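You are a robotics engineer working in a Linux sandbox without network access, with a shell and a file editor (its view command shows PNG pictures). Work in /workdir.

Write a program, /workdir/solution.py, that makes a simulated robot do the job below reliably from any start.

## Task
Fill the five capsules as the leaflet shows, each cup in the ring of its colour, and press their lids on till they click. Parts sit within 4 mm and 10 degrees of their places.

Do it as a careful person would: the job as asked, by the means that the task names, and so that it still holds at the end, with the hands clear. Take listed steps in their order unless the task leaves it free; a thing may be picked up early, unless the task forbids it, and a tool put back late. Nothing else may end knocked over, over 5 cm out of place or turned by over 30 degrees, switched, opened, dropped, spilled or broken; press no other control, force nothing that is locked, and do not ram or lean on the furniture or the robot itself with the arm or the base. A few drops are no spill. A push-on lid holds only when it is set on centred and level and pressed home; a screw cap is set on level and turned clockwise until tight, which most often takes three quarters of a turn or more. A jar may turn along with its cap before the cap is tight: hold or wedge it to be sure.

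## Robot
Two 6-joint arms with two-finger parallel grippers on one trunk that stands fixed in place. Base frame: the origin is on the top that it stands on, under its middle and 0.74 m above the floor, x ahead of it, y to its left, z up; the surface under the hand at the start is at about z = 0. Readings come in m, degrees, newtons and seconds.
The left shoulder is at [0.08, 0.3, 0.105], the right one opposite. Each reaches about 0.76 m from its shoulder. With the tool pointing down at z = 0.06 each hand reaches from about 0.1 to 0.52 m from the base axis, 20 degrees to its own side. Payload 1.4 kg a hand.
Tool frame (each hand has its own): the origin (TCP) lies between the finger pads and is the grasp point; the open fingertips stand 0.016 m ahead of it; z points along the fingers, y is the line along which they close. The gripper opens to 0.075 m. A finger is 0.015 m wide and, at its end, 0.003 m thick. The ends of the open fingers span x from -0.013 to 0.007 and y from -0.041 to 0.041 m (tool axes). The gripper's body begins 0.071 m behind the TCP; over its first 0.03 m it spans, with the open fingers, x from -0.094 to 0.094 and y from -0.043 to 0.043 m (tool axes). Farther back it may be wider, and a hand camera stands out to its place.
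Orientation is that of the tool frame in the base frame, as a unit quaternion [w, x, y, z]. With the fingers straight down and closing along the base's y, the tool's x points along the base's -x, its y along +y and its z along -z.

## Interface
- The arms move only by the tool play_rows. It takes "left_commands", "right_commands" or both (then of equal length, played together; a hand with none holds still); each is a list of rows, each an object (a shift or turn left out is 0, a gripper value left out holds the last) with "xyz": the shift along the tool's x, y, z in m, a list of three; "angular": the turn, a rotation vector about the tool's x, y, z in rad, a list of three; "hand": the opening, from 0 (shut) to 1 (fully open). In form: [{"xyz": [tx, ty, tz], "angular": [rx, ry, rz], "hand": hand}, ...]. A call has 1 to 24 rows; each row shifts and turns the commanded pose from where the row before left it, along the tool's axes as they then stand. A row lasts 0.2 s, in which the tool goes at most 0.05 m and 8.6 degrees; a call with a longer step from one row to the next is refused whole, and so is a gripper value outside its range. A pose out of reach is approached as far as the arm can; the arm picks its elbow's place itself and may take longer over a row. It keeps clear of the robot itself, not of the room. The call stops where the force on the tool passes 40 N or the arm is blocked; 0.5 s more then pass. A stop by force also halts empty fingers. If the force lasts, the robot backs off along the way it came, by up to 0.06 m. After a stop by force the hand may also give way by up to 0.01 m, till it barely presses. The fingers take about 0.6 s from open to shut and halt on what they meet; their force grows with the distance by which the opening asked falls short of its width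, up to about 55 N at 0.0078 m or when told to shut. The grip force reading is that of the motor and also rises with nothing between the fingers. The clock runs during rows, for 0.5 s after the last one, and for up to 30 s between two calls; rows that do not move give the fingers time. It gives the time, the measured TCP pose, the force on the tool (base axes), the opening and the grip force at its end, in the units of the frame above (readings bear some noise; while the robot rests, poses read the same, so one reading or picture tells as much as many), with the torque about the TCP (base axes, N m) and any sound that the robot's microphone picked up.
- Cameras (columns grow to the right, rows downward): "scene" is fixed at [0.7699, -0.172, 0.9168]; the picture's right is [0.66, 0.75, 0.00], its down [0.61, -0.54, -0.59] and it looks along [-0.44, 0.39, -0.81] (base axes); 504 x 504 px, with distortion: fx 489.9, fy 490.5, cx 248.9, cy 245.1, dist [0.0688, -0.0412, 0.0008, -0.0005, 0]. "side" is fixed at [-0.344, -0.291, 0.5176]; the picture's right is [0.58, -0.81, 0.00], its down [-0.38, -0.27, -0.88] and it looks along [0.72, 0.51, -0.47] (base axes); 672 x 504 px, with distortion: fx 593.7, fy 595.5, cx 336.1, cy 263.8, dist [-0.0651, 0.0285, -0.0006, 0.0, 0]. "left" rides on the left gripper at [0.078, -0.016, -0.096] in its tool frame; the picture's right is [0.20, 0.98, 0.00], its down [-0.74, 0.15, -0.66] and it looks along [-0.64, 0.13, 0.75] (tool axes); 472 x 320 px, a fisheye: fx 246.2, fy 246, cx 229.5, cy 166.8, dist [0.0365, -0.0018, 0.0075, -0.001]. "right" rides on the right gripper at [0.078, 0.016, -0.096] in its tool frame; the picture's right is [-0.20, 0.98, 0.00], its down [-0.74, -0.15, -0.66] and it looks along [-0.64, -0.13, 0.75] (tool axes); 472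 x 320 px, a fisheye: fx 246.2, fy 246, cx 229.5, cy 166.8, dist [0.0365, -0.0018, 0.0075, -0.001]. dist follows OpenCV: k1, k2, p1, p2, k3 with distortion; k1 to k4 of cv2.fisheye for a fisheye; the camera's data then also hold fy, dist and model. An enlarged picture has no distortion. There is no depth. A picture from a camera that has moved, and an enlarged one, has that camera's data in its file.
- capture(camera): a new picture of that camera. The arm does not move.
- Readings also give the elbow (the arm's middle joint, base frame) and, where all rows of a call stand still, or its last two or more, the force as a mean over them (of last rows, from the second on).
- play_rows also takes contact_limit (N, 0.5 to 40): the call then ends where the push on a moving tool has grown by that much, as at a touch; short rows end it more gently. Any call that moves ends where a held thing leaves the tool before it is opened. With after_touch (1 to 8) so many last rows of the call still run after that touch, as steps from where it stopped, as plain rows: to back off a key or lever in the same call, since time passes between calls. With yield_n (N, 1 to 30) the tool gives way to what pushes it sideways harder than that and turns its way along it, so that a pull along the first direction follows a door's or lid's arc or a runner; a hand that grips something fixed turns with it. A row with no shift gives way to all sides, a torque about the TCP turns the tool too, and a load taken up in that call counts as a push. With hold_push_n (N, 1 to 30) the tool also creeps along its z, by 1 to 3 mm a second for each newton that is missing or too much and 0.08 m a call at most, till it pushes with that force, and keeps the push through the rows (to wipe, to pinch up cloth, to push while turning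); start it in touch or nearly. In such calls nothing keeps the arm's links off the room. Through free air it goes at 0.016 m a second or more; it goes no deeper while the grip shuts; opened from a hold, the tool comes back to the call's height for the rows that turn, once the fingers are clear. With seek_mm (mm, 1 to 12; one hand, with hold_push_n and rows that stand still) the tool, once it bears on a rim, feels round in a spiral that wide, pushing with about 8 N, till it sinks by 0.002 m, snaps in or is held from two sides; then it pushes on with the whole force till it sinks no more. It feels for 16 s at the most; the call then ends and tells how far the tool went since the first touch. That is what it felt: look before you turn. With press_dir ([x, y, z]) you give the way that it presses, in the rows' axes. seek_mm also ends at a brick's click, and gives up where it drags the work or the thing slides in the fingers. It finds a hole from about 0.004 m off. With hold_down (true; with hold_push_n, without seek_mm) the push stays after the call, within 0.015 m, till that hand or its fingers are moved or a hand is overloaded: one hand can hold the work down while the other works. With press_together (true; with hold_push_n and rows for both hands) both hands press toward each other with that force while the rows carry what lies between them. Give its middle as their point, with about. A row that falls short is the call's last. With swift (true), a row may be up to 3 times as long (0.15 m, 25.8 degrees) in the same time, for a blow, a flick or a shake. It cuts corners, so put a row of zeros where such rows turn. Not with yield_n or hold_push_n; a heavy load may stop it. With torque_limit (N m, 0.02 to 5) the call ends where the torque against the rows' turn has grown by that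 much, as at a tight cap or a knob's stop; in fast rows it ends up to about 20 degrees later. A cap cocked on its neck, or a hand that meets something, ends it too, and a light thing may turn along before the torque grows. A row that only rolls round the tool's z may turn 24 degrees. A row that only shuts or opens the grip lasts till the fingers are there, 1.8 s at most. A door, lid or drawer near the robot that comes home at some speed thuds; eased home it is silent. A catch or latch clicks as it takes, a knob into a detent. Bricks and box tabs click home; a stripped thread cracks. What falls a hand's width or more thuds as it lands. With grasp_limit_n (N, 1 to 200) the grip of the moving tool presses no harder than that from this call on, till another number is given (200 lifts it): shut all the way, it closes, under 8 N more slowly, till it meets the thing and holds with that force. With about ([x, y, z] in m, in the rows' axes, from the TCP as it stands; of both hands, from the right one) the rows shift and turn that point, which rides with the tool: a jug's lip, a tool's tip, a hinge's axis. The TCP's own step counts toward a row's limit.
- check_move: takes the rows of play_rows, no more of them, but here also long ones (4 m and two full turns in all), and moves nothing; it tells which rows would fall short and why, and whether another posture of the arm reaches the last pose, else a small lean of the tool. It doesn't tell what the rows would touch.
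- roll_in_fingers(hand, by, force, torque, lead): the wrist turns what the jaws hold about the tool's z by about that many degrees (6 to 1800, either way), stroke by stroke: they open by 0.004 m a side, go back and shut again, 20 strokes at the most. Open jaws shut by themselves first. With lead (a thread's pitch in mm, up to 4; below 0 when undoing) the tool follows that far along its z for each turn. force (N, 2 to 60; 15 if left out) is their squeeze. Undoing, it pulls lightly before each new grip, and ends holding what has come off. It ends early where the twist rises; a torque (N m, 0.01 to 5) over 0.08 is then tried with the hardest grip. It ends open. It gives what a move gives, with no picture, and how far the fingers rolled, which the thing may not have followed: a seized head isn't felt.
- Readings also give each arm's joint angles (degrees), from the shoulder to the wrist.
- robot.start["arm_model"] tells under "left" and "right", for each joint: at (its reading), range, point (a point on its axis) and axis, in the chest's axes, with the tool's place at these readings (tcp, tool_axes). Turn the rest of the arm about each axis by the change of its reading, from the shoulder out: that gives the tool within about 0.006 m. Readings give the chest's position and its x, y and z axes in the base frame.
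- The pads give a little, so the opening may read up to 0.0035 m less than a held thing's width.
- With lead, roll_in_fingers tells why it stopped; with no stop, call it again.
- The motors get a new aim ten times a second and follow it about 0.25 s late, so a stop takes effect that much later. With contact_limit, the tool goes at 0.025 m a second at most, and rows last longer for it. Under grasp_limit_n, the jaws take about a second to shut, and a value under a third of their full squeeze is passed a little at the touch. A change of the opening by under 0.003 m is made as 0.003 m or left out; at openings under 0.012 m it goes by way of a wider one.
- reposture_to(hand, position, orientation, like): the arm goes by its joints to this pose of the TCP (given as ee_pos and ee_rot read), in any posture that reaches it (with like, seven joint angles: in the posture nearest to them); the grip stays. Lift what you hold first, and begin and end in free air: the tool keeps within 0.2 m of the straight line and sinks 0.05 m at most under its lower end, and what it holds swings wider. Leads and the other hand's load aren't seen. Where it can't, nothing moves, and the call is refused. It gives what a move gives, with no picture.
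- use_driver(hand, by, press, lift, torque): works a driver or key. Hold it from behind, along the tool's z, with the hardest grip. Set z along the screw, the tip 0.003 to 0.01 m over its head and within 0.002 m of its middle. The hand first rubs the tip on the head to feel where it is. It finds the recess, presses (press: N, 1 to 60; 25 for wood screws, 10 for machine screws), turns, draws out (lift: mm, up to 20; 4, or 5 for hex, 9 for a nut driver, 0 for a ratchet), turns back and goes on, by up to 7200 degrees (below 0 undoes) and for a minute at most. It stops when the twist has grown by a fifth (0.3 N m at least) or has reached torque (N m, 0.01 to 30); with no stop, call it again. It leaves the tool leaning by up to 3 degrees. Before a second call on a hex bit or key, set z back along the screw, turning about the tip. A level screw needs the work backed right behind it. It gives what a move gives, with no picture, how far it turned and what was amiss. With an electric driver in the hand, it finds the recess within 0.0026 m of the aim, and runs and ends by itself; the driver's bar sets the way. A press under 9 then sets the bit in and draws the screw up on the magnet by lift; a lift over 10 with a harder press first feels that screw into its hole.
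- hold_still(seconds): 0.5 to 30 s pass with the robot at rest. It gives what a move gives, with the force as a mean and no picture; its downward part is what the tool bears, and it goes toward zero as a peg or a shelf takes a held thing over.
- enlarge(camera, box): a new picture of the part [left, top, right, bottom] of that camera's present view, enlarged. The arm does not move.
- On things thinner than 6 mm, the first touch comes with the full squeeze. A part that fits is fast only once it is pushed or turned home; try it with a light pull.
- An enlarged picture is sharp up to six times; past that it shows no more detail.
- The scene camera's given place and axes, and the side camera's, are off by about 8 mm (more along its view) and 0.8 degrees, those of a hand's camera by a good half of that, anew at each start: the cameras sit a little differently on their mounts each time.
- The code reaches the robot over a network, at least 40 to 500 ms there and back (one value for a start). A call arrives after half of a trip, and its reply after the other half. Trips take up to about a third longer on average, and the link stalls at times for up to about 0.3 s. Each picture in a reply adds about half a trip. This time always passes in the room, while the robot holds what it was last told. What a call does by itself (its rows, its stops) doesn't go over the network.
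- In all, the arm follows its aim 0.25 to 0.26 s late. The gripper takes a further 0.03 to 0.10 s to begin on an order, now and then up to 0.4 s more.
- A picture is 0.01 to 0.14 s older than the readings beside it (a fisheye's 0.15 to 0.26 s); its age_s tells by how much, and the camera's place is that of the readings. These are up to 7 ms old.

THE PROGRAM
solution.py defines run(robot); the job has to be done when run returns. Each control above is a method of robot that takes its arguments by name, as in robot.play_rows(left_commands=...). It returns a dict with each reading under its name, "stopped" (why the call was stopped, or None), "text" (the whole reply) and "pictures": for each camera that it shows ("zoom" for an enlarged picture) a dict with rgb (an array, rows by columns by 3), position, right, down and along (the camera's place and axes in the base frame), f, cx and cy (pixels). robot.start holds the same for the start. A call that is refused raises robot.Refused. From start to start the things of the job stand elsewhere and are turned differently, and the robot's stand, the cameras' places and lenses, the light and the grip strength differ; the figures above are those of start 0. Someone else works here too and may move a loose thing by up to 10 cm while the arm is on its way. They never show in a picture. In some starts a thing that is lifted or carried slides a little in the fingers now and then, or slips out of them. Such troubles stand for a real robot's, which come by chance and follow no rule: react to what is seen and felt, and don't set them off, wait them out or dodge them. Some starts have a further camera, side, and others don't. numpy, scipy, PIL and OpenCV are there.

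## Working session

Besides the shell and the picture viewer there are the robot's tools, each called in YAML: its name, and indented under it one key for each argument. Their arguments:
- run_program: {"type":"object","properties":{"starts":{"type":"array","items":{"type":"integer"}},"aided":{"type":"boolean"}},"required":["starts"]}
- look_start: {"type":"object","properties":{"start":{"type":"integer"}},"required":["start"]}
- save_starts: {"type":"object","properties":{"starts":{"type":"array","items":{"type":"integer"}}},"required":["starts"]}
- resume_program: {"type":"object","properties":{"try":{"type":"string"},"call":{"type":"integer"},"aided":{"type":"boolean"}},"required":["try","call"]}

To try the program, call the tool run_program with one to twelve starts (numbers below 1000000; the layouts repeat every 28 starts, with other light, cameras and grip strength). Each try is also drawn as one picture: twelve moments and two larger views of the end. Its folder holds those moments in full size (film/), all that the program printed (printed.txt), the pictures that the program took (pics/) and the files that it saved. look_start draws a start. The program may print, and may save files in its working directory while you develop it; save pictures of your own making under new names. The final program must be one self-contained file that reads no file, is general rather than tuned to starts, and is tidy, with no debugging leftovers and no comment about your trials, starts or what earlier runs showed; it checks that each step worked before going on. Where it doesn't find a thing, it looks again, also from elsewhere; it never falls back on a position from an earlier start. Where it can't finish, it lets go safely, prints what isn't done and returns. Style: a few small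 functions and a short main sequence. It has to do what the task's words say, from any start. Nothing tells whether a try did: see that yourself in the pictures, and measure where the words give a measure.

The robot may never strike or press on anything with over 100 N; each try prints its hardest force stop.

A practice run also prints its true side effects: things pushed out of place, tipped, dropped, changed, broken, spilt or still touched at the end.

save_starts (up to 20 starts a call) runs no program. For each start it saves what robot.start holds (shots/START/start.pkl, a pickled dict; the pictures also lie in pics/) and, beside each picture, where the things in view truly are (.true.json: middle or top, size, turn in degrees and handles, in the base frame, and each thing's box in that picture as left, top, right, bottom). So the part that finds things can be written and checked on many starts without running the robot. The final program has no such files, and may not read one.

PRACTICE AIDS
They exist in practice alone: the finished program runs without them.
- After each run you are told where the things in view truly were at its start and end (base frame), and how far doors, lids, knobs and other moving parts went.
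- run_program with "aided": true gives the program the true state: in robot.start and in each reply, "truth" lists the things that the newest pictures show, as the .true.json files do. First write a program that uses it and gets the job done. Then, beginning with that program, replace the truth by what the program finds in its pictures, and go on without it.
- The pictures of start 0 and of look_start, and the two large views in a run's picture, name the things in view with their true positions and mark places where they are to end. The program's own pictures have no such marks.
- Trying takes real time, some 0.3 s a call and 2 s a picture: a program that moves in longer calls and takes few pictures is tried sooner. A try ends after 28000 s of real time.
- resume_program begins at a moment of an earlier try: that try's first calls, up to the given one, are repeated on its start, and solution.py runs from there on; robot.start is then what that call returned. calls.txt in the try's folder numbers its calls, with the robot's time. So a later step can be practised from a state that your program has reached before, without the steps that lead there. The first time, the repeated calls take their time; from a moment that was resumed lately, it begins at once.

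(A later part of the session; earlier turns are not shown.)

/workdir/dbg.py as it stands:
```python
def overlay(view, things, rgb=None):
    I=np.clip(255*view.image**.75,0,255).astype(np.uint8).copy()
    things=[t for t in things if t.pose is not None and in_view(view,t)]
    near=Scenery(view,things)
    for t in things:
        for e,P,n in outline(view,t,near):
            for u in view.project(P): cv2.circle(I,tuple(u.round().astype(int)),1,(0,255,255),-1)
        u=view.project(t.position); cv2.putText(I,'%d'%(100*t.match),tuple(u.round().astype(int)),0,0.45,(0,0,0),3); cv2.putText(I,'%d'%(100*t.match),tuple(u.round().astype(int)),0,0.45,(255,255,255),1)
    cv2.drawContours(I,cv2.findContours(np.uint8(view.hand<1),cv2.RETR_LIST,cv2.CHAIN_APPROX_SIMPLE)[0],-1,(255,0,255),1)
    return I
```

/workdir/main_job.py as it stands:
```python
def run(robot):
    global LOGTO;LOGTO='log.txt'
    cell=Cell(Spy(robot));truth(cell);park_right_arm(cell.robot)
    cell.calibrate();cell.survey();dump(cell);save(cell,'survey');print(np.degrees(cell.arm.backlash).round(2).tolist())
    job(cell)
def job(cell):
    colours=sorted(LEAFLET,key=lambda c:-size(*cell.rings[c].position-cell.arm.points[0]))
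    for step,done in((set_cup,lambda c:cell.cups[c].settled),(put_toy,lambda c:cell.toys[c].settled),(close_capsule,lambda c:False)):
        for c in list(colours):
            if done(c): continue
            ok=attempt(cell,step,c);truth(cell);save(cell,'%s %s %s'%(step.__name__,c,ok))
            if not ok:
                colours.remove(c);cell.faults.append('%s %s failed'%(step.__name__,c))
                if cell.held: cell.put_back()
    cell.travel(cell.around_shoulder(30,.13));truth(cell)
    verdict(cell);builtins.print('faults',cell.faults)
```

```bash
cd /workdir && ls && wc -l p1_vision.py p2_arm.py p3_job.py main_job.py dev.py dbg.py && cat p3_job.py
```

```text
ba.py
dbg.py
dev.py
duckviews.pkl
ev.py
ev2.py
ev3.py
ev4.py
ev5.py
ev6.py
fingfit.py
fr.py
hist.py
lib0.py
main.py
main_job.py
mk.sh
mont.py
mounts.pkl
old
p1_vision.py
p2_arm.py
p3_job.py
pics
poses.pkl
replay.py
res.py
res2.py
res3.py
runs
seq.py
sh2.py
shapefit.py
sheet.py
shots
solution.py
start0
t10.py
t11.py
t12.py
t13.py
t20.py
t21.py
t22.py
t23.py
t24.py
t25.py
t30.py
t31.py
t32.py
t33.py
t34.py
t35.py
t36.py
t37.py
t38.py
t4.py
t5.py
t6.py
t7.py
t8.py
t9.py
tx.py
v
vis0.py
  488 p1_vision.py
  229 p2_arm.py
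  526 p3_job.py
   16 main_job.py
  121 dev.py
   10 dbg.py
 1390 total


# ---------------------------------------------------------------- finding the parts

CLOSE_BOX, WIDE_BOX, FINGER_BOX = [101, 0, 361, 260], [76, 0, 396, 320], [131, 50, 331, 250]
SIDE_BOXES = [[11, 0, 271, 260], [191, 0, 451, 260]]
TRAVEL_HEIGHT = 0.13
STEP_UNITS = np.repeat([MM, np.radians(1)], 3)


def standing_doubt(shift, yaw):
    return doubt_of((shift, shift, 0.01), (0.01, 0.01, yaw))


class Cell:
    """The arm, its camera and what is known of the parts."""

    def __init__(self, robot):
        self.robot, self.arm = robot, Arm(robot)
        self.rings = {colour: Thing(f'{colour} ring', colour, SHAPES['ring'], PLATE) for colour in LEAFLET}
        self.cups = {colour: Thing(f'{colour} cup', colour, SHAPES['cup']) for colour in LEAFLET}
        self.toys = {colour: Thing(toy, TOY_COLOURS[toy], SHAPES[toy]) for colour, toy in LEAFLET.items()}
        self.lids = [Thing('lid', 'white', SHAPES['lid']) for _ in LEAFLET]
        self.things = [*self.rings.values(), *self.cups.values(), *self.lids, *self.toys.values()]
        self.doubt = block_diag(*[FIXED] * len(self.things), doubt_of((1, 1, 15), (5, 5, 1)))   # the camera comes last
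        self.lid_of, self.spots, self.faults, self.looked_from = {}, [], [], self.arm.pose
        self.held = self.hold = self.origin = self.white = self.mount = None

    def shot(self, box):
        return self.robot.enlarge(camera='left', box=box)['pictures']['zoom']

    def around_shoulder(self, azimuth, height):
        centre = self.arm.points[0] * (1, 1, 0)
        return pose_of(centre + about_z(azimuth) @ (0.3, 0, height), hand_axes(azimuth, 0))

    def calibrate(self):
        """Find the camera's colour cast, and its place on the hand by the outline of the fingers."""
        for azimuth in (30, 45, 15):
            self.arm.go(self.around_shoulder(azimuth, 0.12))
            shot = self.shot(FINGER_BOX)
            self.white = white_of(shot['rgb'])
            view = View(shot, self.white)
            view.pose = np.linalg.inv(self.arm.read_pose()) @ view.pose
            tips = Thing('fingertips', 'dark', Shape(finger_shape(self.arm.opening).parts[::3], 0, 0), pose=np.eye(4))
            fit(view, [tips], block_diag(FIXED, doubt_of(8, 0.5)), [], (60, 60, 40, 40, 20, 20, 10, 10, 6, 4, 3, 3))
            self.mount = view.pose
            if tips.match > 0.75:
                return
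        raise Trouble("the fingers can't be made out in the hand camera")

    def view(self, box):
        """A new picture, with the camera where it is expected."""
        view = View(self.shot(box), self.white)
        view.pose = self.arm.pose @ self.mount
        view.hand = self.fingers_in(view)
        if self.held:
            self.held.pose = self.tool_of(view) @ self.hold
            view.hand = np.minimum(view.hand, distance_map(view, self.held, 0, 5))
        return view

    def tool_of(self, view):
        return view.pose @ np.linalg.inv(self.mount)

    def fingers_in(self, view):
        return distance_map(view, Thing('fingers', 'dark', finger_shape(self.arm.opening), pose=self.tool_of(view)), 0, 4)

    def standing(self):
        """The things whose place is known, but for the held one and the toys that are in their cups."""
        return [thing for thing in self.things
                if thing.pose is not None and thing is not self.held and not (thing.settled and thing.shape.drop)]

    def seen_in(self, view):
        return [thing for thing in self.standing() if in_view(view, thing)]

    def holder_yaw(self):
        left, right = self.rings['green'].pose, self.rings['blue'].pose
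        return 0 if left is None or right is None else bearing(right[:3, 3] - left[:3, 3])

    def slots(self, *things):
        """The rows that things have in the covariance; None stands for the camera."""
        return np.concatenate([6 * [*self.things, None].index(thing) + np.arange(6) for thing in things])

    def loosen(self, doubt, *things):
        self.doubt[np.ix_(self.slots(*things), self.slots(*things))] += doubt

    def note(self, thing, doubt, support=None):
        """A thing has a new place: it shares the errors of its support, and has some of its own."""
        for side in (self.doubt, self.doubt.T):
            side[self.slots(thing)] = side[self.slots(support)] if support else 0
        self.loosen(doubt, thing)

    def loosen_holder(self):
        """The holder may have slid, with all that is in it."""
        group = [thing for thing in self.standing() if thing.settled]
        offsets = [thing.position - group[0].position for thing in group]
        ways = np.vstack([[(1, 0, -y), (0, 1, x), (0, 0, 0), (0, 0, 0), (0, 0, 0), (0, 0, 1)] for x, y, _ in offsets])
        ways = ways * (1.5 * MM, 1.5 * MM, np.radians(0.7))
        self.loosen(ways @ ways.T, *group)

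    def look(self, box=CLOSE_BOX, refit_held=True):
        """Take a picture and bring the hand's pose and those of the parts in view up to date."""
        view = self.view(box)
        moved = difference(self.arm.pose, self.looked_from)
        stray = 0.15 + 0.25 * np.sqrt(size(*moved[:3]) / MM + 3 * np.degrees(size(*moved[3:])))
        self.loosen(doubt_of(stray * np.array([1, 1, 0.6]), stray / 4), None)
        for thing in self.seen_in(view):
            self.loosen(FIXED if thing.shape is SHAPES['ring'] and thing.settled else standing_doubt(0.1, 2), thing)
        registered = self.register(view, (2 + 3 * stray) * MM) or self.register(view, 0.04, True)
        if self.search_doubtful(view):
            registered |= self.register(view, 2 * MM)
        if registered:
            self.arm.learn(self.tool_of(view))
        self.looked_from = self.arm.pose
        if self.held:
            self.held.pose = self.tool_of(view) @ self.hold
            if not self.grips(self.held):
                raise Trouble(f'the {self.held.name} has slipped out')
            if refit_held:
                self.follow_held(view)
        return view

    def register(self, view, reach, astray=False):
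        """Fit the camera and the known things to a picture together, and keep that if it fits well."""
        things, seen = self.standing(), self.seen_in(view)
        if len(seen) < 1 + astray:
            return False
        block = np.ix_(*[self.slots(*things, None)] * 2)
        before, doubt = [(item, item.pose) for item in [view] + things], self.doubt[block]
        doubt[-6:, -6:] += astray * doubt_of(15, 2)
        shift = -best_shift(view, seen, Scenery(view, seen), reach)
        doubt = fit(view, things, doubt, seen, (16, 12, 8, 6, 4, 3, 3), shift)
        agreeing = [thing for thing in seen if thing.match > 0.4 and thing.shown > 0.2]
        if len(agreeing) > astray and sum(t.shown for t in agreeing) > 0.45 * sum(t.shown for t in seen):
            self.doubt[block] = (doubt + doubt.T) / 2
            return True
        for item, pose in before:
            item.pose = pose
        return False

    def search_doubtful(self, view):
        """Search the picture for the things that are missing or don't fit it well; tells whether any was found."""
        doubtful = {thing: (thing.pose, thing.cover) for thing in self.seen_in(view)
                    if not thing.settled and thing.shown > 0.6 and thing.match < 0.45}
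        for thing in doubtful:
            thing.pose = None
        found, board = False, board_in(view)
        for thing in self.things:
            if thing.pose is None and not thing.settled:
                search(view, thing, self.seen_in(view), board, self.holder_yaw())
                if thing.pose is not None:
                    self.note(thing, standing_doubt(10, 20))
                    found = True
                elif thing in doubtful and doubtful[thing][1] > 0.6:
                    thing.pose, thing.match = doubtful[thing][0], 0
                    self.loosen(standing_doubt(2, 10), thing)
            if thing.pose is not None and thing.floor == BOARD and self.under_holder(thing.position):
                thing.pose = None
        return found

    def under_holder(self, position):
        return any(size(*(ring.position - position)[:2]) < 0.05 for ring in self.rings.values() if ring.pose is not None)

    def follow_held(self, view):
        """Refit the held thing, which may have slid down or swivelled; a picture tells little of its distance."""
        thing, tool, view.hand = self.held, self.tool_of(view), self.fingers_in(view)
        behind = [other for other in self.seen_in(view) if distance_to(view, other) > distance_to(view, thing)]
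        lever = np.eye(6)
        lever[:3, 3:] = np.cross(thing.pose[:3, :3] @ thing.shape.grip * MM + (0, 0, 2 * MM), np.eye(3)).T
        for shift, angle, needed in (((0.1, 0.5, 1), (0.7, 0.3), 0.45), ((1, 1, 5), (15, 1), 0.6)):
            doubt = doubt_of(shift, (thing.shape.roll, *angle), about_z(yaw_of(tool)))
            fit(view, [thing], block_diag(lever @ doubt @ lever.T, FIXED), behind, (14, 10, 6, 4, 3, 3))
            if thing.match > needed:
                self.hold = np.linalg.inv(tool) @ thing.pose
                return
            thing.pose = tool @ self.hold

    def find_board(self):
        """Points along the middle of the board, from a sweep of wide pictures."""
        ground = np.stack(np.meshgrid(np.arange(-0.1, 0.8, 0.005), np.arange(-0.45, 0.9, 0.005), [BOARD]), -1)[:, :, 0]
        wood = np.zeros(ground.shape[:2], bool)
        for azimuth in (10, -30, -70):
            self.arm.go(self.around_shoulder(azimuth, 0.16))
            view = self.view(WIDE_BOX)
            wood |= (sample(view.masks['wood'], view.project(ground)) > 0.5) & (view.local(ground)[..., 2] > 0.05)
        count, labels, stats, _ = cv2.connectedComponentsWithStats(np.uint8(wood))
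        if count < 2:
            raise Trouble("the board isn't in sight")
        points = ground[labels == 1 + stats[1:, cv2.CC_STAT_AREA].argmax()]
        middle = points.mean(0)
        axis = np.linalg.svd(points - middle, full_matrices=False)[2][0]
        first, last = np.percentile((points - middle) @ axis, [8, 92])
        spots = [middle + axis * along for along in np.linspace(first, last, int((last - first) / 0.11) + 2)]
        self.spots = sorted(spots, key=self.arm.azimuth)

    def look_at(self, spot, outward=0, boxes=(WIDE_BOX,)):
        shoulder, heading = self.arm.points[0] * (1, 1, 0), self.arm.azimuth(spot)
        radius = np.clip(np.linalg.norm((spot - shoulder)[:2]) + outward, 0.22, 0.51)
        position = shoulder + about_z(heading) @ (radius, 0, TRAVEL_HEIGHT)
        self.arm.go(self.arm.within_reach(pose_of(position, hand_axes(heading, 5))))
        for box in boxes:
            self.look(box)

    def measure_backlash(self):
        """Come to one pose from both sides and see how the hand's true place differs."""
        arm = self.arm
        joints, loose = arm.joints(), [0, 3, 4, 5]
        for side in (1, -1):
            arm.follow([joints + np.radians(side * offset) for offset in (1, 2, 2, 1, 0.4, 0)])
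            self.look()
        scale = np.array([1, 1, 1, 0.3, 0.3, 0.3])
        jacobian, gap = arm.forward(joints)[1] * scale[:, None], (arm.errors[-2] - arm.errors[-1]) * scale
        arm.backlash[loose] = np.clip(np.linalg.lstsq(jacobian[:, loose], gap)[0], 0, np.radians(0.8))

    def survey(self):
        """Find the holder, which sets the frame for all else, then the loose parts."""
        self.find_board()
        self.look_at(self.spots[len(self.spots) // 2], -0.02)
        for ring in self.rings.values():
            self.locate(ring)
        middle = np.mean([ring.position for ring in self.rings.values()], axis=0)
        for outward in (-0.03, 0):
            self.look_at(middle, outward, [CLOSE_BOX])
        self.measure_backlash()
        for ring in self.rings.values():
            ring.settled = True
        self.find_board()
        nearest = int(np.argmin([size(*spot - middle) for spot in self.spots]))
        for spot in self.spots[nearest::-1] + self.spots[nearest:]:
            self.look_at(spot, -0.015)

    def locate(self, thing):
        """Look along the board, beginning near by, and then beside it, till the thing's place is known."""
        for outward, boxes in ((-0.015, [WIDE_BOX]), (-0.06, SIDE_BOXES), (0.04, SIDE_BOXES)):
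            here = self.arm.pose[:3, 3]
            for spot in sorted(self.spots, key=lambda spot: np.linalg.norm(spot - here)):
                if thing.pose is not None:
                    return
                self.look_at(spot, outward, boxes)
        if thing.pose is None:
            raise Trouble(f"the {thing.name} can't be found")

    def inspect(self, thing, goal):
        """Look at a cup or lid that was let go; returns the step from its goal to it, in mm and degrees."""
        view = self.look()
        thing.pose = goal
        best_fit(view, thing, [goal], doubt_of((2, 2, 1), (6, 6, 1)), self.seen_in(view), 0.2)
        if thing.match < 0.4:
            self.lose(thing)
        return difference(thing.place, goal) / STEP_UNITS

    def inspect_toy(self, toy, cup, goal):
        """The same for a toy, which has to show in the mouth of its cup."""
        azimuth = self.arm.azimuth(cup.position)
        above = pose_of(cup.position + about_z(azimuth) @ [0.035, 0, 0.09], hand_axes(azimuth, 0))
        self.arm.go(self.arm.within_reach(above))
        view = self.look()
        mouth = cv2.fillConvexPoly(np.zeros_like(view.hand), np.int32(silhouettes(view, cup)[-1][2]), 1)
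        if (mouth * view.masks[toy.colour] * (view.hand > 1)).sum() < 0.03 * mouth.sum():
            self.lose(toy)
        top, known = replace(toy, shape=toy.shape.top(), pose=toy.place), self.seen_in(view)
        position = top.position + best_shift(view, [top], Scenery(view, known), 0.009)
        best_fit(view, top, turned_poses(top, position, yaw_of(goal)), doubt_of((3, 3, 0.3), (0.3, 0.3, 15)), known, 0.3)
        return difference(top.pose, goal) / STEP_UNITS if top.match > 0.3 else np.full(6, np.inf)

    def lose(self, thing):
        thing.pose, thing.floor, thing.settled = None, BOARD, False

    # ------------------------------------------------------------ handling

    def clearance(self, tool, opening, apart_from):
        """The least gap between the fingers or the camera at this pose and the things that stand around."""
        side = opening / MM / 2
        fingers = [(x, y * (side + thick), 16 - up) for y in (-1, 1)
                   for up, back, thick in ((0, -5, 3), (12, -15, 5), (24, -25, 7)) for x in (7, back / 2, back)]
        points = placed(tool, np.array(fingers + [(94, y, -80) for y in (-40, -16, 10)]) * MM)
        gaps = [np.maximum(np.linalg.norm((points - thing.position)[:, :2], axis=1) - thing.shape.radius * MM,
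                           points[:, 2] - thing.position[2] - thing.shape.height * MM).min()
                for thing in self.standing() if thing is not apart_from]
        return min(gaps + [1])

    def plan_grasp(self, thing, goal):
        """The tool's pose in the thing's frame: within reach at both ends, clear of neighbours, facing outward."""
        shape, options = thing.shape, []
        for heading in shape.headings:
            for tilt in range(12 if shape.radius > 20 else 20, 44, 3):
                axes = hand_axes(heading, tilt)
                grasp = pose_of((shape.grip - axes @ (0.8, 0, 16)) * MM, axes)
                off = abs(wrapped(yaw_of(thing.place) + heading - self.arm.azimuth(thing.position)))
                gap = self.clearance(thing.place @ grasp, open_width(thing), thing)
                options += [(off / 8 + tilt + 4 * max(0, 7 - gap / MM), grasp)] if gap > -2 * MM else []
        for _, grasp in sorted(options, key=lambda option: option[0]):
            ends = [thing.place @ grasp] + ([goal @ grasp] if shape.symmetry else [])
            if all(self.arm.reaches(raised(end, up)) for end in ends for up in (0.025, 0)):
                return grasp
        raise Trouble(f"the {thing.name} can't be reached")

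    def travel(self, target, height=TRAVEL_HEIGHT):
        """Up, across and to above a pose."""
        self.arm.anchor()
        here = self.arm.pose
        stops = [here] if np.linalg.norm(difference(target, here)[:2]) > 0.02 and here[2, 3] < height - 0.015 else []
        self.arm.go(*[self.arm.within_reach(raised(pose, height - pose[2, 3])) for pose in stops + [target]])

    def steer(self, target, tolerance, looks=3, refit_held=True):
        """Go to a pose given as a function of what is seen, looking and correcting till the hand is there."""
        for _ in range(looks):
            aim = target()
            self.arm.settle(aim, tolerance)
            self.look(refit_held=refit_held)
            if distance(target(), aim) > 12 * MM:
                raise Trouble('a part has moved')
            if distance(target(), self.arm.pose) < 1.3 * tolerance:
                break

    def pick(self, thing, goal):
        if self.held is thing:
            return
        self.locate(thing)
        self.arm.grip(open_width(thing))
        self.travel(thing.place @ self.plan_grasp(thing, goal()))
        view = self.look()
        if thing.shape.symmetry and thing.shown > 0.6:
            poses = turned_poses(thing, thing.position, self.holder_yaw())
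            best_fit(view, thing, poses, standing_doubt(3, 20), self.seen_in(view), 0.5)
            self.loosen(standing_doubt(0.3, 5), thing)
        grasp = self.plan_grasp(thing, goal())
        if np.linalg.norm(weighed(thing.place, difference(thing.place @ grasp, self.arm.pose))[[0, 1, 5]]) > 20 * MM:
            self.travel(thing.place @ grasp)
            self.look()
        above = (thing.shape.height - thing.shape.grip[2] + 8) * MM
        self.steer(lambda: raised(thing.place @ grasp, above), 2 * MM)
        if thing.shown > 0.6 and thing.match < 0.25:
            raise Trouble(f"the {thing.name} can't be made out")
        self.steer(lambda: thing.place @ grasp, (0.7 if thing.shape.drop else 1.2) * MM, 4)
        self.arm.grip(0, thing.shape.force)
        if not self.grips(thing):
            raise Trouble(f"the fingers didn't get hold of the {thing.name}")
        self.take(thing)

    def take(self, thing):
        """The fingers have shut on a thing, which squares and centres it; see how they hold it before it is lifted."""
        heading = yaw_of(self.arm.pose)
        turned = wrapped(heading - yaw_of(thing.place), 360 / len(thing.shape.headings))
        thing.pose = expected = pose_of(thing.position, about_z(yaw_of(thing.place) + turned))
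        self.loosen(doubt_of((0.5, 1.5, 0.01), (0.01, 0.01, 1), about_z(heading)), thing)
        self.look()
        if thing.pose is None or distance(thing.pose, expected) > 4 * MM:
            thing.pose = expected
        self.held, self.hold, self.origin = thing, np.linalg.inv(self.arm.pose) @ thing.pose, thing.pose

    def grips(self, thing):
        return -8 < self.arm.opening / MM - thing.shape.width < 3

    def carry(self, goal, above, tolerance):
        """Bring the held thing to stand over its goal; returns the function that gives the tool's pose there."""
        def tool(height):
            pose = goal()
            if not self.held.shape.symmetry:
                heading = self.arm.azimuth(pose[:3, 3]) + 180 - yaw_of(np.linalg.inv(self.hold))
                pose = pose_of(pose[:3, 3], about_z(heading))
            return raised(pose, height) @ np.linalg.inv(self.hold)
        self.travel(tool(0))
        self.look()
        self.steer(lambda: tool(above), tolerance, 4)
        return tool

    def release(self, gap, pose, support):
        """Ease the grip first, since a tight one kicks the thing as it opens."""
        for force in (6, 3, 1):
            self.arm.grip(0, force)
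        self.arm.grip(self.arm.opening + gap, 1)
        self.rest_on(self.held, pose, support)
        self.held = None
        self.loosen_holder()

    def rest_on(self, thing, pose, support):
        thing.floor, thing.pose = pose[2, 3], pose
        self.note(thing, standing_doubt(0.4, 5), support)

    def rise(self, height, pace=0.012):
        self.arm.go(self.arm.within_reach(raised(self.arm.pose, height)), pace=pace)

    def recover(self):
        """After a trouble: see whether the fingers still hold something, and get clear of the parts."""
        if self.held and not self.grips(self.held):
            self.lose(self.held)
            self.held = None
        if not self.held:
            self.arm.grip(min(self.arm.opening + 0.008, FULL_OPENING))
        self.travel(self.arm.pose)
        self.look()

    def put_back(self):
        """Set the held thing down where it was taken."""
        pose = self.origin @ np.linalg.inv(self.hold)
        self.travel(pose)
        self.steer(lambda: raised(pose, 0.015), 2 * MM)
        self.arm.go(raised(pose, 0.001), pace=0.004, free=False)
        self.release(0.009, self.origin, None)
        self.rise(0.035)


def open_width(thing):
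    return (thing.shape.width + 11) * MM


def size(*parts):
    return float(np.linalg.norm(parts))


# ---------------------------------------------------------------- the leaflet's steps

def set_cup(cell, colour):
    cup, ring, arm = cell.cups[colour], cell.rings[colour], cell.arm

    def goal():
        return pose_of(ring.position)
    cell.pick(cup, goal)
    tool = cell.carry(goal, 0.012, 1 * MM)
    arm.go(tool(0.003), pace=0.004, free=False)
    arm.press(tool(0), ring.position, [0, 1, 1, 1])
    arm.anchor()
    cell.release(0.009, goal(), ring)
    cell.rise(0.035)
    x, y, z, roll, pitch, _ = cell.inspect(cup, goal())
    if size(x, y) > 3 or z > 3 or size(roll, pitch) > 7:
        raise Trouble(f"the {cup.name} isn't down in its ring")
    cell.rest_on(cup, goal(), ring)
    cup.settled = True


def put_toy(cell, colour):
    toy, cup, arm = cell.toys[colour], cell.cups[colour], cell.arm

    def goal():
        yaw = yaw_of(toy.place)
        yaw += wrapped(cell.holder_yaw() - yaw, toy.shape.symmetry) if toy.shape.symmetry else 0
        return pose_of(cup.position + (0, 0, CUP_FLOOR), about_z(yaw))
    cell.pick(toy, goal)
    tool = cell.carry(goal, 0.03, 1 * MM)
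    arm.go(tool(toy.shape.drop * MM), pace=0.004, free=False)
    cell.look(refit_held=False)
    if size(*(toy.position - cup.position)[:2]) > 1.3 * MM:
        level = arm.pose[2, 3]
        cell.steer(lambda: raised(tool(0), level - tool(0)[2, 3]), 1 * MM, 2, refit_held=False)
    place = goal()
    cell.release(0.0035, place, cup)
    toy.settled = True
    cell.rise(0.009, 0.004)
    cell.rise(0.025)
    x, y, _, _, _, turned = cell.inspect_toy(toy, cup, place)
    if size(x, y) > 4 or abs(turned) > 10 and toy.shape.symmetry:
        cell.faults.append(f"the {toy.name} is in its cup, but doesn't sit in the middle or is turned")


def set_lid(cell, lid, cup):
    arm = cell.arm

    def goal():
        return pose_of(cup.position + (0, 0, LID_SEAT))
    cell.pick(lid, goal)
    tool = cell.carry(goal, 0.010, 0.7 * MM)
    arm.go(tool(0.003), pace=0.004, free=False)
    arm.press(tool(0), goal()[:3, 3], [0, 1, 1, 1])
    arm.anchor()
    ray = lid.position - cell.look().pose[:3, 3]
    off = lid.position - goal()[:3, 3]
    DEBUG('lid before release', off * 1e3, 'tilt %.1f perp %.1f' % (tilt_of(lid.pose), size(*np.cross(off, ray)) / size(*ray) * 1e3))
    if size(*off[:2]) > 2 * MM or off[2] > 3.7 * MM:
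        raise Trouble(f"the lid doesn't go down on the {cup.name}")
    cell.release(0.009, goal(), cup)
    cell.rise(0.035)
    check_lid(cell, lid, cup)


def check_lid(cell, lid, cup):
    seat, lid.settled = pose_of(cup.position + (0, 0, LID_SEAT)), False
    x, y, _, roll, pitch, _ = cell.inspect(lid, seat)
    if size(x, y) > 2.5 or size(roll, pitch) > 6:
        raise Trouble(f"the lid doesn't sit level on the {cup.name}")
    cell.rest_on(lid, seat, cup)
    lid.settled = True


def press_lid(cell, lid, cup):
    arm, top = cell.arm, lid.position + (0, 0, lid.shape.height * MM)
    axes = arm.within_reach(pose_of(top + (0, 0, 0.025), hand_axes(arm.azimuth(top), 3)))[:3, :3]

    def on_top(height):
        return pose_of(top + (0, 0, height) - axes @ (0.003, 0, 0.016), axes)
    arm.grip(0)
    cell.steer(lambda: on_top(0.008), 1.2 * MM)
    arm.go(on_top(0.002), pace=0.004, free=False)
    for force in (8, 14, 18, 21, 25, 29, 34):
        arm.press(on_top(0), top, np.linspace(0 if force == 8 else force - 3, force, 3).tolist() + [force] * 2)
        if arm.clicked and force > 15:
            break
    arm.press(on_top(0), top, np.linspace(force, 0, 6))
    arm.anchor()
    cell.rise(0.03)
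    if not arm.clicked:
        check_lid(cell, lid, cup)
        raise Trouble(f"the lid didn't click on the {cup.name}")
    arm.clicked = False


def close_capsule(cell, colour):
    cup = cell.cups[colour]
    if colour not in cell.lid_of:
        spare = [lid for lid in cell.lids if lid not in cell.lid_of.values()]
        cell.lid_of[colour] = max(spare, key=lambda lid: 0 if lid.pose is None else size(*lid.position - cup.position))
    lid = cell.lid_of[colour]
    if not lid.settled:
        set_lid(cell, lid, cup)
    press_lid(cell, lid, cup)


def attempt(cell, step, colour):
    for _ in range(4):
        try:
            step(cell, colour)
            return True
        except Trouble as trouble:
            print(f'{step.__name__} {colour}: {trouble}')
            cell.recover()
    return False
```

```bash
cd /workdir && cat p2_arm.py && cat main_job.py && cat dev.py dbg.py
```

```text
# ---------------------------------------------------------------- the arm

def hand_axes(heading, tilt):
    """Fingers down, leaning by tilt towards the heading; the camera is on the side away from it."""
    return about_z(heading) @ turn([0, -np.radians(tilt), 0]) @ np.diag([-1., 1, -1])


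def reposture(robot, hand, pose, reading):
    orientation = np.roll(Rotation.from_matrix(pose[:3, :3]).as_quat(), 1)
    return robot.reposture_to(hand=hand, position=pose[:3, 3].tolist(), orientation=orientation.tolist(),
                              like=reading[f'{hand}_joint angles'])


def park_right_arm(robot):
    """Swing the idle arm outward, where the working one can't meet it."""
    shoulder = np.array(robot.start['arm_model']['right']['point'][0]) * (1, 1, 0)
    with suppress(robot.Refused):
        reposture(robot, 'right', pose_of(shoulder + about_z(-25) @ (0.26, 0, 0.15), hand_axes(-25, 0)), robot.start)


def likeness(poses, others):
    a, b = (np.array([np.r_[p[:3, 3] / 0.35, p[:3, :3].ravel() / 2.5] for p in group]) for group in (poses, others))
    return np.exp(-((a[:, None] - b) ** 2).sum(2))


class Arm:
    """The left arm, moved in the frame of the fitted parts; it learns how far its readings are off that frame."""
    JOINTS = [0, 1, 3, 4, 5, 6]
    STICTION = np.radians([0.47, 1.35, 1.1, 1.1, 1.05, 0.8])    # by which each joint trails its command
    SCATTER = np.radians([0.15, 0.15, 0.22, 0.15, 0.13, 0.13])  # with which it comes to rest
    STIFFNESS = np.array([80, 80, 80, 10, 10, 10])            # N m per rad
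    SLACK = np.radians([5, 5, 39, 5, 5, 8])                   # kept from the joints' ends and a stretched elbow

    def __init__(self, robot):
        model, chest = robot.start['arm_model']['left'], np.array(robot.start['chest position'])
        self.robot, self.reading = robot, robot.start
        self.rest = np.radians(model['at'])[self.JOINTS]
        self.limits = np.radians(model['range'])[self.JOINTS].T
        self.points = np.array(model['point'])[self.JOINTS] + chest
        self.axes = np.array([axis / np.linalg.norm(axis) for axis in np.array(model['axis'])[self.JOINTS]])
        self.rest_pose = pose_of(model['tcp'] + chest, turn(turn_of(np.array(model['tool_axes']).T)))
        self.command = self.goal = self.read_pose()
        self.lag, self.sag = self.STICTION.copy(), np.zeros(6)
        self.backlash, self.slop = np.zeros(6), np.zeros(6)   # the gears' play, and where in it each joint stands
        self.seen_at, self.errors, self.weights = [], [], None
        self.clicked = False

    def read_pose(self):
        w, x, y, z = self.reading['left_ee_rot']
        return pose_of(self.reading['left_ee_pos'], Rotation.from_quat([x, y, z, w]).as_matrix())

    def motors(self):
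        return self.inverse(self.read_pose(), np.radians(self.reading['left_joint angles'])[self.JOINTS])[0]

    def joints(self):
        return self.motors() + self.slop

    def with_slop(self, read_pose):
        return nudged(read_pose, self.forward(self.motors())[1] @ self.slop)

    @property
    def pose(self):
        return nudged(self.with_slop(self.read_pose()), self.error_at(self.goal))

    @property
    def opening(self):
        return self.reading['left_opening']

    def learn(self, true_pose):
        self.goal = true_pose
        self.seen_at.append(true_pose)
        self.errors.append(difference(true_pose, self.with_slop(self.read_pose())))
        kernel = 1 + likeness(self.seen_at, self.seen_at)
        self.weights = np.linalg.solve(kernel + 0.02 * np.eye(len(kernel)), self.errors)

    def error_at(self, pose):
        """A smooth fit to all errors seen so far, which passes through the last one."""
        if not self.errors:
            return np.zeros(6)
        alike = likeness([pose, self.seen_at[-1]], self.seen_at)
        there, last = (1 + alike) @ self.weights
        return there + (self.errors[-1] - last) * alike[0, -1] ** 6

    def as_read(self, pose):
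        return nudged(pose, -self.error_at(pose))

    def forward(self, joints):
        """The tool's pose and its Jacobian."""
        chain, axes, points = np.eye(4), [], []
        for axis, point, angle in zip(self.axes, self.points, joints - self.rest):
            axes.append(chain[:3, :3] @ axis)
            points.append(placed(chain, point))
            chain = chain @ nudged(np.eye(4), np.r_[0, 0, 0, axis * angle], point)
        pose = chain @ self.rest_pose
        return pose, np.c_[np.cross(axes, pose[:3, 3] - points), axes].T

    def inverse(self, pose, joints):
        """The joints that come nearest to a pose, and by how much they miss it."""
        scale = np.array([1, 1, 1, 0.2, 0.2, 0.2])
        for _ in range(30):
            reached, jacobian = self.forward(joints)
            miss, jacobian = difference(pose, reached) * scale, jacobian * scale[:, None]
            if np.linalg.norm(miss) < 1e-5:
                break
            step = np.linalg.solve(jacobian.T @ jacobian + 1e-5 * np.eye(6), jacobian.T @ miss)
            joints = np.clip(joints + step * min(1, 0.4 / np.abs(step).max()), *self.limits)
        return joints, np.linalg.norm(miss)

    def reaches(self, pose):
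        joints, miss = self.inverse(self.as_read(pose), self.rest)
        slack = np.minimum(joints - self.limits[0], self.limits[1] - joints)
        return miss < MM and np.all(slack > self.SLACK)

    def azimuth(self, position):
        return bearing(position - self.points[0])

    def within_reach(self, pose):
        """The pose, leant outward as far as the arm needs to get there."""
        axis = about_z(self.azimuth(pose[:3, 3])) @ [0, -1, 0]
        for lean in range(0, 40, 3):
            leant = nudged(pose, np.r_[0, 0, 0, axis * np.radians(lean)])
            if self.reaches(leant):
                return leant
        raise Trouble('that is out of reach')

    def play(self, commands):
        """Take the commanded pose through these poses, then let the arm come to rest."""
        rows = []
        for command in commands:
            step = difference(command, self.command)
            count = steps_for(step, 0.045, 8)
            for _ in range(count):
                shift, angular = step.reshape(2, 3) @ self.command[:3, :3] / count
                rows.append({'xyz': shift.tolist(), 'angular': angular.tolist()})
                self.command = nudged(self.command, step / count)
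        for first in range(0, len(rows), 24):
            self.send(rows[first:first + 24])

    def send(self, rows, **options):
        self.reading = self.robot.play_rows(left_commands=rows, **options)
        self.clicked |= 'snap' in self.reading['text'] or 'click' in self.reading['text']
        if self.reading['stopped'] or 'out of reach' in self.reading['text']:
            reason, self.command = self.reading['stopped'] or "the arm can't get there", self.read_pose()
            self.anchor()
            raise Trouble(reason)

    def anchor(self):
        """Make the place where the arm stands its commanded one; rows alone let the command drift."""
        here = self.forward(self.motors() + self.sag)[0]
        with suppress(self.robot.Refused):
            self.reading = reposture(self.robot, 'left', here, self.reading)
            self.command = here

    def follow(self, path, free=True):
        """Go through these joint angles, commanding each joint ahead by as much as it trails, then slacken."""
        start, way, commands = self.joints(), np.zeros(6), []
        for joints, after in zip([start] + path, path):
            way = np.where(np.abs(after - joints) > np.radians(0.02), np.sign(after - joints), way)
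            commands += [] if commands else [joints + 0.7 * way * self.lag]
            commands.append(after + way * (self.lag + self.backlash / 2))
        commands += [commands[-1], commands[-1], path[-1]]
        self.play([self.forward(np.clip(joints + self.sag, *self.limits))[0] for joints in commands])
        linked = start if len(path) == 1 else path[-1] - way * np.minimum(np.abs(path[-1] - path[-3:][0]), 0.02)
        self.slop = np.clip(linked - self.motors(), -self.backlash / 2, self.backlash / 2)
        if free:
            short = np.clip(path[-1] + way * self.backlash / 2 - self.motors(), -0.015, 0.015) * np.abs(way)
            self.sag += 0.15 * short
            self.lag = np.clip(self.lag + 0.1 * short * way, self.STICTION / 2, self.STICTION * 2)

    def go(self, *goals, pace=0.03, free=True):
        """Move along straight lines; free is false if the hand may meet something."""
        path, here = [self.joints()], self.with_slop(self.read_pose())
        for goal in goals:
            step = difference(self.as_read(goal), here)
            count = steps_for(step, pace, 6)
            for share in [*np.arange(1, count) / count, *([1 - 0.3 / count] if goal is goals[-1] else []), 1]:
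                path.append(self.inverse(nudged(here, step * share), path[-1])[0])
            here = nudged(here, step)
        self.goal = goals[-1]
        self.follow(path[1:], free)

    def trim(self, goal, free=True):
        """A small move; joints that would add more scatter than they mend are left where they stick."""
        joints, miss = self.joints(), weighed(goal, difference(goal, self.pose))
        jacobian, options = weighed(goal, self.forward(joints)[1]), []
        for used in itertools.product((0, 1), repeat=6):
            step = np.linalg.lstsq(jacobian * used, miss, rcond=1e-6)[0]
            scatter = np.sum((jacobian * self.SCATTER * used) ** 2)
            options.append((np.sum((jacobian @ step - miss) ** 2) + scatter, step))
        self.goal = goal
        step = min(options, key=lambda option: option[0])[1]
        count = steps_for(miss * (1, 1, 1, 0, 0, 0), 0.003, 1)
        if step.any():
            self.follow([joints + step * (k + 1) / count for k in range(count)], free)

    def settle(self, goal, tolerance):
        """Go to a pose near by, and trim till the readings say that the arm is there."""
        if distance(goal, self.pose) > 5 * MM:
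            self.go(goal, pace=0.01)
        for _ in range(4):
            if distance(goal, self.pose) > tolerance:
                self.trim(goal)

    def press(self, pose, point, forces):
        """Stand at a pose and bear straight down on a point, with one of these forces after the other."""
        joints = self.inverse(self.as_read(pose), self.joints())[0]
        torque = self.forward(joints)[1].T @ np.r_[0, 0, -1, np.cross(point - pose[:3, 3], [0, 0, -1])]
        lead = self.sag + np.sign(torque) * self.lag * (0, 1, 1, 0, 0, 0)
        self.goal = pose
        self.play([self.forward(joints + lead + torque * force / self.STIFFNESS)[0] for force in forces])

    def grip(self, opening, force=20):
        self.send([{'hand': float(min(opening / FULL_OPENING, 1))}, {}], grasp_limit_n=force)


def steps_for(step, shift, degrees):
    return max(1, int(np.ceil(max(np.linalg.norm(step[:3]) / shift, np.degrees(np.linalg.norm(step[3:])) / degrees))))


def weighed(tool, step):
    """A step of the tool as a shift at the fingertips, its height and its turn counting less."""
    shift = step[:3] + np.cross(step[3:], 0.02 * tool[:3, 2], axis=0)
    return np.diag([1, 1, 0.6, 0.03, 0.03, 0.02]) @ np.concatenate([shift, step[3:]])


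def distance(tool, other):
    return np.linalg.norm(weighed(tool, difference(tool, other)))
def run(robot):
    global LOGTO;LOGTO='log.txt'
    cell=Cell(Spy(robot));truth(cell);park_right_arm(cell.robot)
    cell.calibrate();cell.survey();dump(cell);save(cell,'survey');print(np.degrees(cell.arm.backlash).round(2).tolist())
    job(cell)
def job(cell):
    colours=sorted(LEAFLET,key=lambda c:-size(*cell.rings[c].position-cell.arm.points[0]))
    for step,done in((set_cup,lambda c:cell.cups[c].settled),(put_toy,lambda c:cell.toys[c].settled),(close_capsule,lambda c:False)):
        for c in list(colours):
            if done(c): continue
            ok=attempt(cell,step,c);truth(cell);save(cell,'%s %s %s'%(step.__name__,c,ok))
            if not ok:
                colours.remove(c);cell.faults.append('%s %s failed'%(step.__name__,c))
                if cell.held: cell.put_back()
    cell.travel(cell.around_shoulder(30,.13));truth(cell)
    verdict(cell);builtins.print('faults',cell.faults)

# ================= dev harness
import pickle, os, time, builtins
def print(*a,**k):
    if LOGTO:
        with open(LOGTO,'a') as o: builtins.print(*a,file=o,**k)
    else: builtins.print(*a,**k)
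LOGTO=None
def DEBUG(*a): print('  ',*a)
np.set_printoptions(precision=1,suppress=True,linewidth=200)
U=np.array([1e3]*3+[57.3]*3)
class Spy:
    def __init__(s,robot): s.__dict__.update(r=robot,n=0,last=None)
    def __getattr__(s,k):
        f=getattr(s.r,k)
        if k in('start','Refused'): return f
        def g(**a):
            s.n+=1;r=f(**a)
            with open('log.pkl','ab') as o: pickle.dump((s.n,k,a,{q:x for q,x in r.items() if q!='pictures'}),o)
            if k=='enlarge': s.zoom=r['pictures']['zoom']
            if r.get('truth'): s.truth=r['truth']
            if k not in('enlarge','capture'):
                s.last=r
                extra=[l for l in r['text'].split('\n') if not l.startswith(('left_','right_','chest','time','left joints','right joints'))]
                if r['stopped'] or any(w in r['text'].lower() for w in('sound','click','thud','heard')): print('  [%d] TEXT'%s.n,extra)
            return r
        return g
_look=Cell.look
def look(s,*a,**k):
    t0=time.process_time();goal=s.arm.goal;pre=s.arm.pose;was={t:t.pose is not None for t in s.things}
    st=state(s);v=_look(s,*a,**k);n=s.robot.n
    pickle.dump((st,{k:x for k,x in s.arm.reading.items() if k!='pictures'},s.robot.zoom),open('look%03d.pkl'%n,'wb'))
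    inv=s.seen_in(v)
    print(' [%d] look %.1fs miss'%(n,time.process_time()-t0),difference(goal,s.arm.pose)*U,'jump',difference(s.arm.pose,pre)*U,
      ('hold %s m%.2f'%(np.r_[s.hold[:3,3]*1e3,(s.held.pose[:2,2])*57.3],s.held.match) if s.held else ''),
      ' '.join(('+' if t.pose is not None else '-')+t.name for t in s.things if was[t]!=(t.pose is not None)),
      ' '.join('%s?%.2f'%(t.name,t.match) for t in inv if t.match<.45 and t.shown>.4))
    cv2.imwrite('L%03d.jpg'%n,overlay(v,s.standing()+([s.held] if s.held else []))[...,::-1])
    return v
Cell.look=look
_grip=Arm.grip
def grip(s,o,*a):
    _grip(s,o,*a);print(' [%d] grip %.1f -> %.1f mm, %.1f N'%(s.robot.n,o*1e3,s.opening*1e3,s.reading['left_grip_force']))
Arm.grip=grip
def state(cell):
    return pickle.dumps(dict(cell={k:v for k,v in cell.__dict__.items() if k not in('robot','arm','things','rings','cups','toys','lids','held','lid_of')},lid_of={c:cell.things.index(l) for c,l in cell.lid_of.items()},arm={k:v for k,v in cell.arm.__dict__.items() if k not in('reading','robot')},
      things=[{k:v for k,v in t.__dict__.items() if k!='shape'} for t in cell.things],held=cell.things.index(cell.held) if cell.held else None))
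def save(cell,tag):
    open('state%03d.pkl'%cell.robot.n,'wb').write(state(cell))
    print('== %s: call %d, t=%.0f'%(tag,cell.robot.n,cell.arm.reading['time']))
def build(st):
    d=pickle.loads(st)
    class R: start=pickle.load(open('/workdir/shots/1/start.pkl','rb'))
    cell=Cell(R);cell.__dict__.update(d['cell']);cell.arm.__dict__.update(d['arm'])
    for t,e in zip(cell.things,d['things']): t.__dict__.update(e)
    cell.lid_of={c:cell.things[i] for c,i in d.get('lid_of',{}).items()}
    cell.held=None if d['held'] is None else cell.things[d['held']]
    return cell
def restore(robot,run,n):
    cell=build(open('/workdir/runs/%s/state%03d.pkl'%(run,n),'rb').read())
    cell.robot=cell.arm.robot=Spy(robot);cell.robot.n=n
    cell.arm.reading=cell.robot.hold_still(seconds=0.5)
    if cell.arm.lag.ndim>1: cell.arm.lag=Arm.STICTION.copy();cell.arm.sag=np.zeros(6);cell.arm.anchor()
    return cell
def dump(cell):
    if cell.rings['green'].pose is None: return
    R=about_z(cell.holder_yaw());o=cell.rings['pink'].position-R@[0,.032,0]
    print('MAP yaw %.1f'%cell.holder_yaw(),'; '.join('%s %s'%(t.name,'?' if t.pose is None else str(((t.position-o)@R)[:2]*1e3)+(' %.0f'%wrapped(yaw_of(t.pose)-cell.holder_yaw()) if t.shape.symmetry else '')) for t in cell.things))

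_trim=Arm.trim
def trim(s,goal,*a,**k):
    b=difference(goal,s.pose)*U;_trim(s,goal,*a,**k)
    if VERBOSE: print('      trim',b[:3],'->',difference(goal,s.pose)*U)
Arm.trim=trim
VERBOSE=False

def true(cell,name):
    t=cell.robot.capture(camera='scene')['truth'];t=t['things'] if isinstance(t,dict) else t
    t=[x for x in t if name in x['name']]
    if not t:
        t=cell.robot.capture(camera='left')['truth'];t=t['things'] if isinstance(t,dict) else t;t=[x for x in t if name in x['name']]
    return np.array([*np.array(t[0]['centre'])*1e3,t[0]['yaw'],t[0]['tilt']]) if t else np.full(5,np.nan)

def truth(cell,names=None,tag=''):
    r=cell.robot.capture(camera='scene');t=r.get('truth')
    if not t: return
    t=t['things'] if isinstance(t,dict) else t
    old=getattr(cell.robot,'_t',None) if False else TRUE.get('t')
    key=lambda x:(x['name'],tuple(x['centre']),round(x['yaw']),x['tilt'])
    seen=TRUE.setdefault('seen',set());new=[x for x in t if key(x) not in seen];first=not seen;seen.update(map(key,t))
    if not first: print('   TRUE',tag,'; '.join('%s %s y%.0f t%s'%(x['name'].replace(' capsule',''),np.array(x['centre'])*1e3,x['yaw'],x['tilt']) for x in new))
TRUE={}
_inspect=Cell.inspect
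def inspect(s,t,goal):
    r=_inspect(s,t,goal);print('   inspect',t.name,r,'m%.2f s%.2f'%(t.match,t.shown));return r
Cell.inspect=inspect
_inspect_toy=Cell.inspect_toy
def inspect_toy(s,t,c,goal):
    r=_inspect_toy(s,t,c,goal);print('   inspect',t.name,r,'m%.2f s%.2f'%(1,1));return r
Cell.inspect_toy=inspect_toy
_recover=Cell.recover
def recover(s):
    print('TROUBLE call',s.robot.n,'held',s.held and s.held.name,'tool',s.arm.pose[:3,3]*1e3,'opening',s.arm.opening)
    save(s,'trouble');_recover(s);truth(s,tag='after trouble')
Cell.recover=recover
def verdict(cell):
    t=cell.robot.capture(camera='scene').get('truth')
    if not t: return
    t=t['things'] if isinstance(t,dict) else t
    print('END',' '.join('%s%s'%(x['name'].replace(' capsule','').replace(' ','_'),(np.array(x['centre'])*1e3).astype(int).tolist()) for x in t if 'lid' in x['name']).replace(', ',','))
_release=Cell.release
def release(s,gap,pose,support):
    t=s.held;est=difference(t.pose,pose)*U
    T=getattr(s.robot,'truth',None) if 'truth' in s.robot.__dict__ else None
    if T:
        T=T['things'] if isinstance(T,dict) else T
        T=[x for x in T if t.name.split()[-1] in x['name'] and t.name.split()[0] in x['name']]
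        T=sorted(T,key=lambda x:-x['centre'][2])[:1]
    print('   release',t.name,'est',est,'true',['%s y%.0f t%s'%(np.array(x['centre'])*1e3,x['yaw'],x['tilt']) for x in T or []])
    _release(s,gap,pose,support)
Cell.release=release
def overlay(view, things, rgb=None):
    I=np.clip(255*view.image**.75,0,255).astype(np.uint8).copy()
    things=[t for t in things if t.pose is not None and in_view(view,t)]
    near=Scenery(view,things)
    for t in things:
        for e,P,n in outline(view,t,near):
            for u in view.project(P): cv2.circle(I,tuple(u.round().astype(int)),1,(0,255,255),-1)
        u=view.project(t.position); cv2.putText(I,'%d'%(100*t.match),tuple(u.round().astype(int)),0,0.45,(0,0,0),3); cv2.putText(I,'%d'%(100*t.match),tuple(u.round().astype(int)),0,0.45,(255,255,255),1)
    cv2.drawContours(I,cv2.findContours(np.uint8(view.hand<1),cv2.RETR_LIST,cv2.CHAIN_APPROX_SIMPLE)[0],-1,(255,0,255),1)
    return I
```

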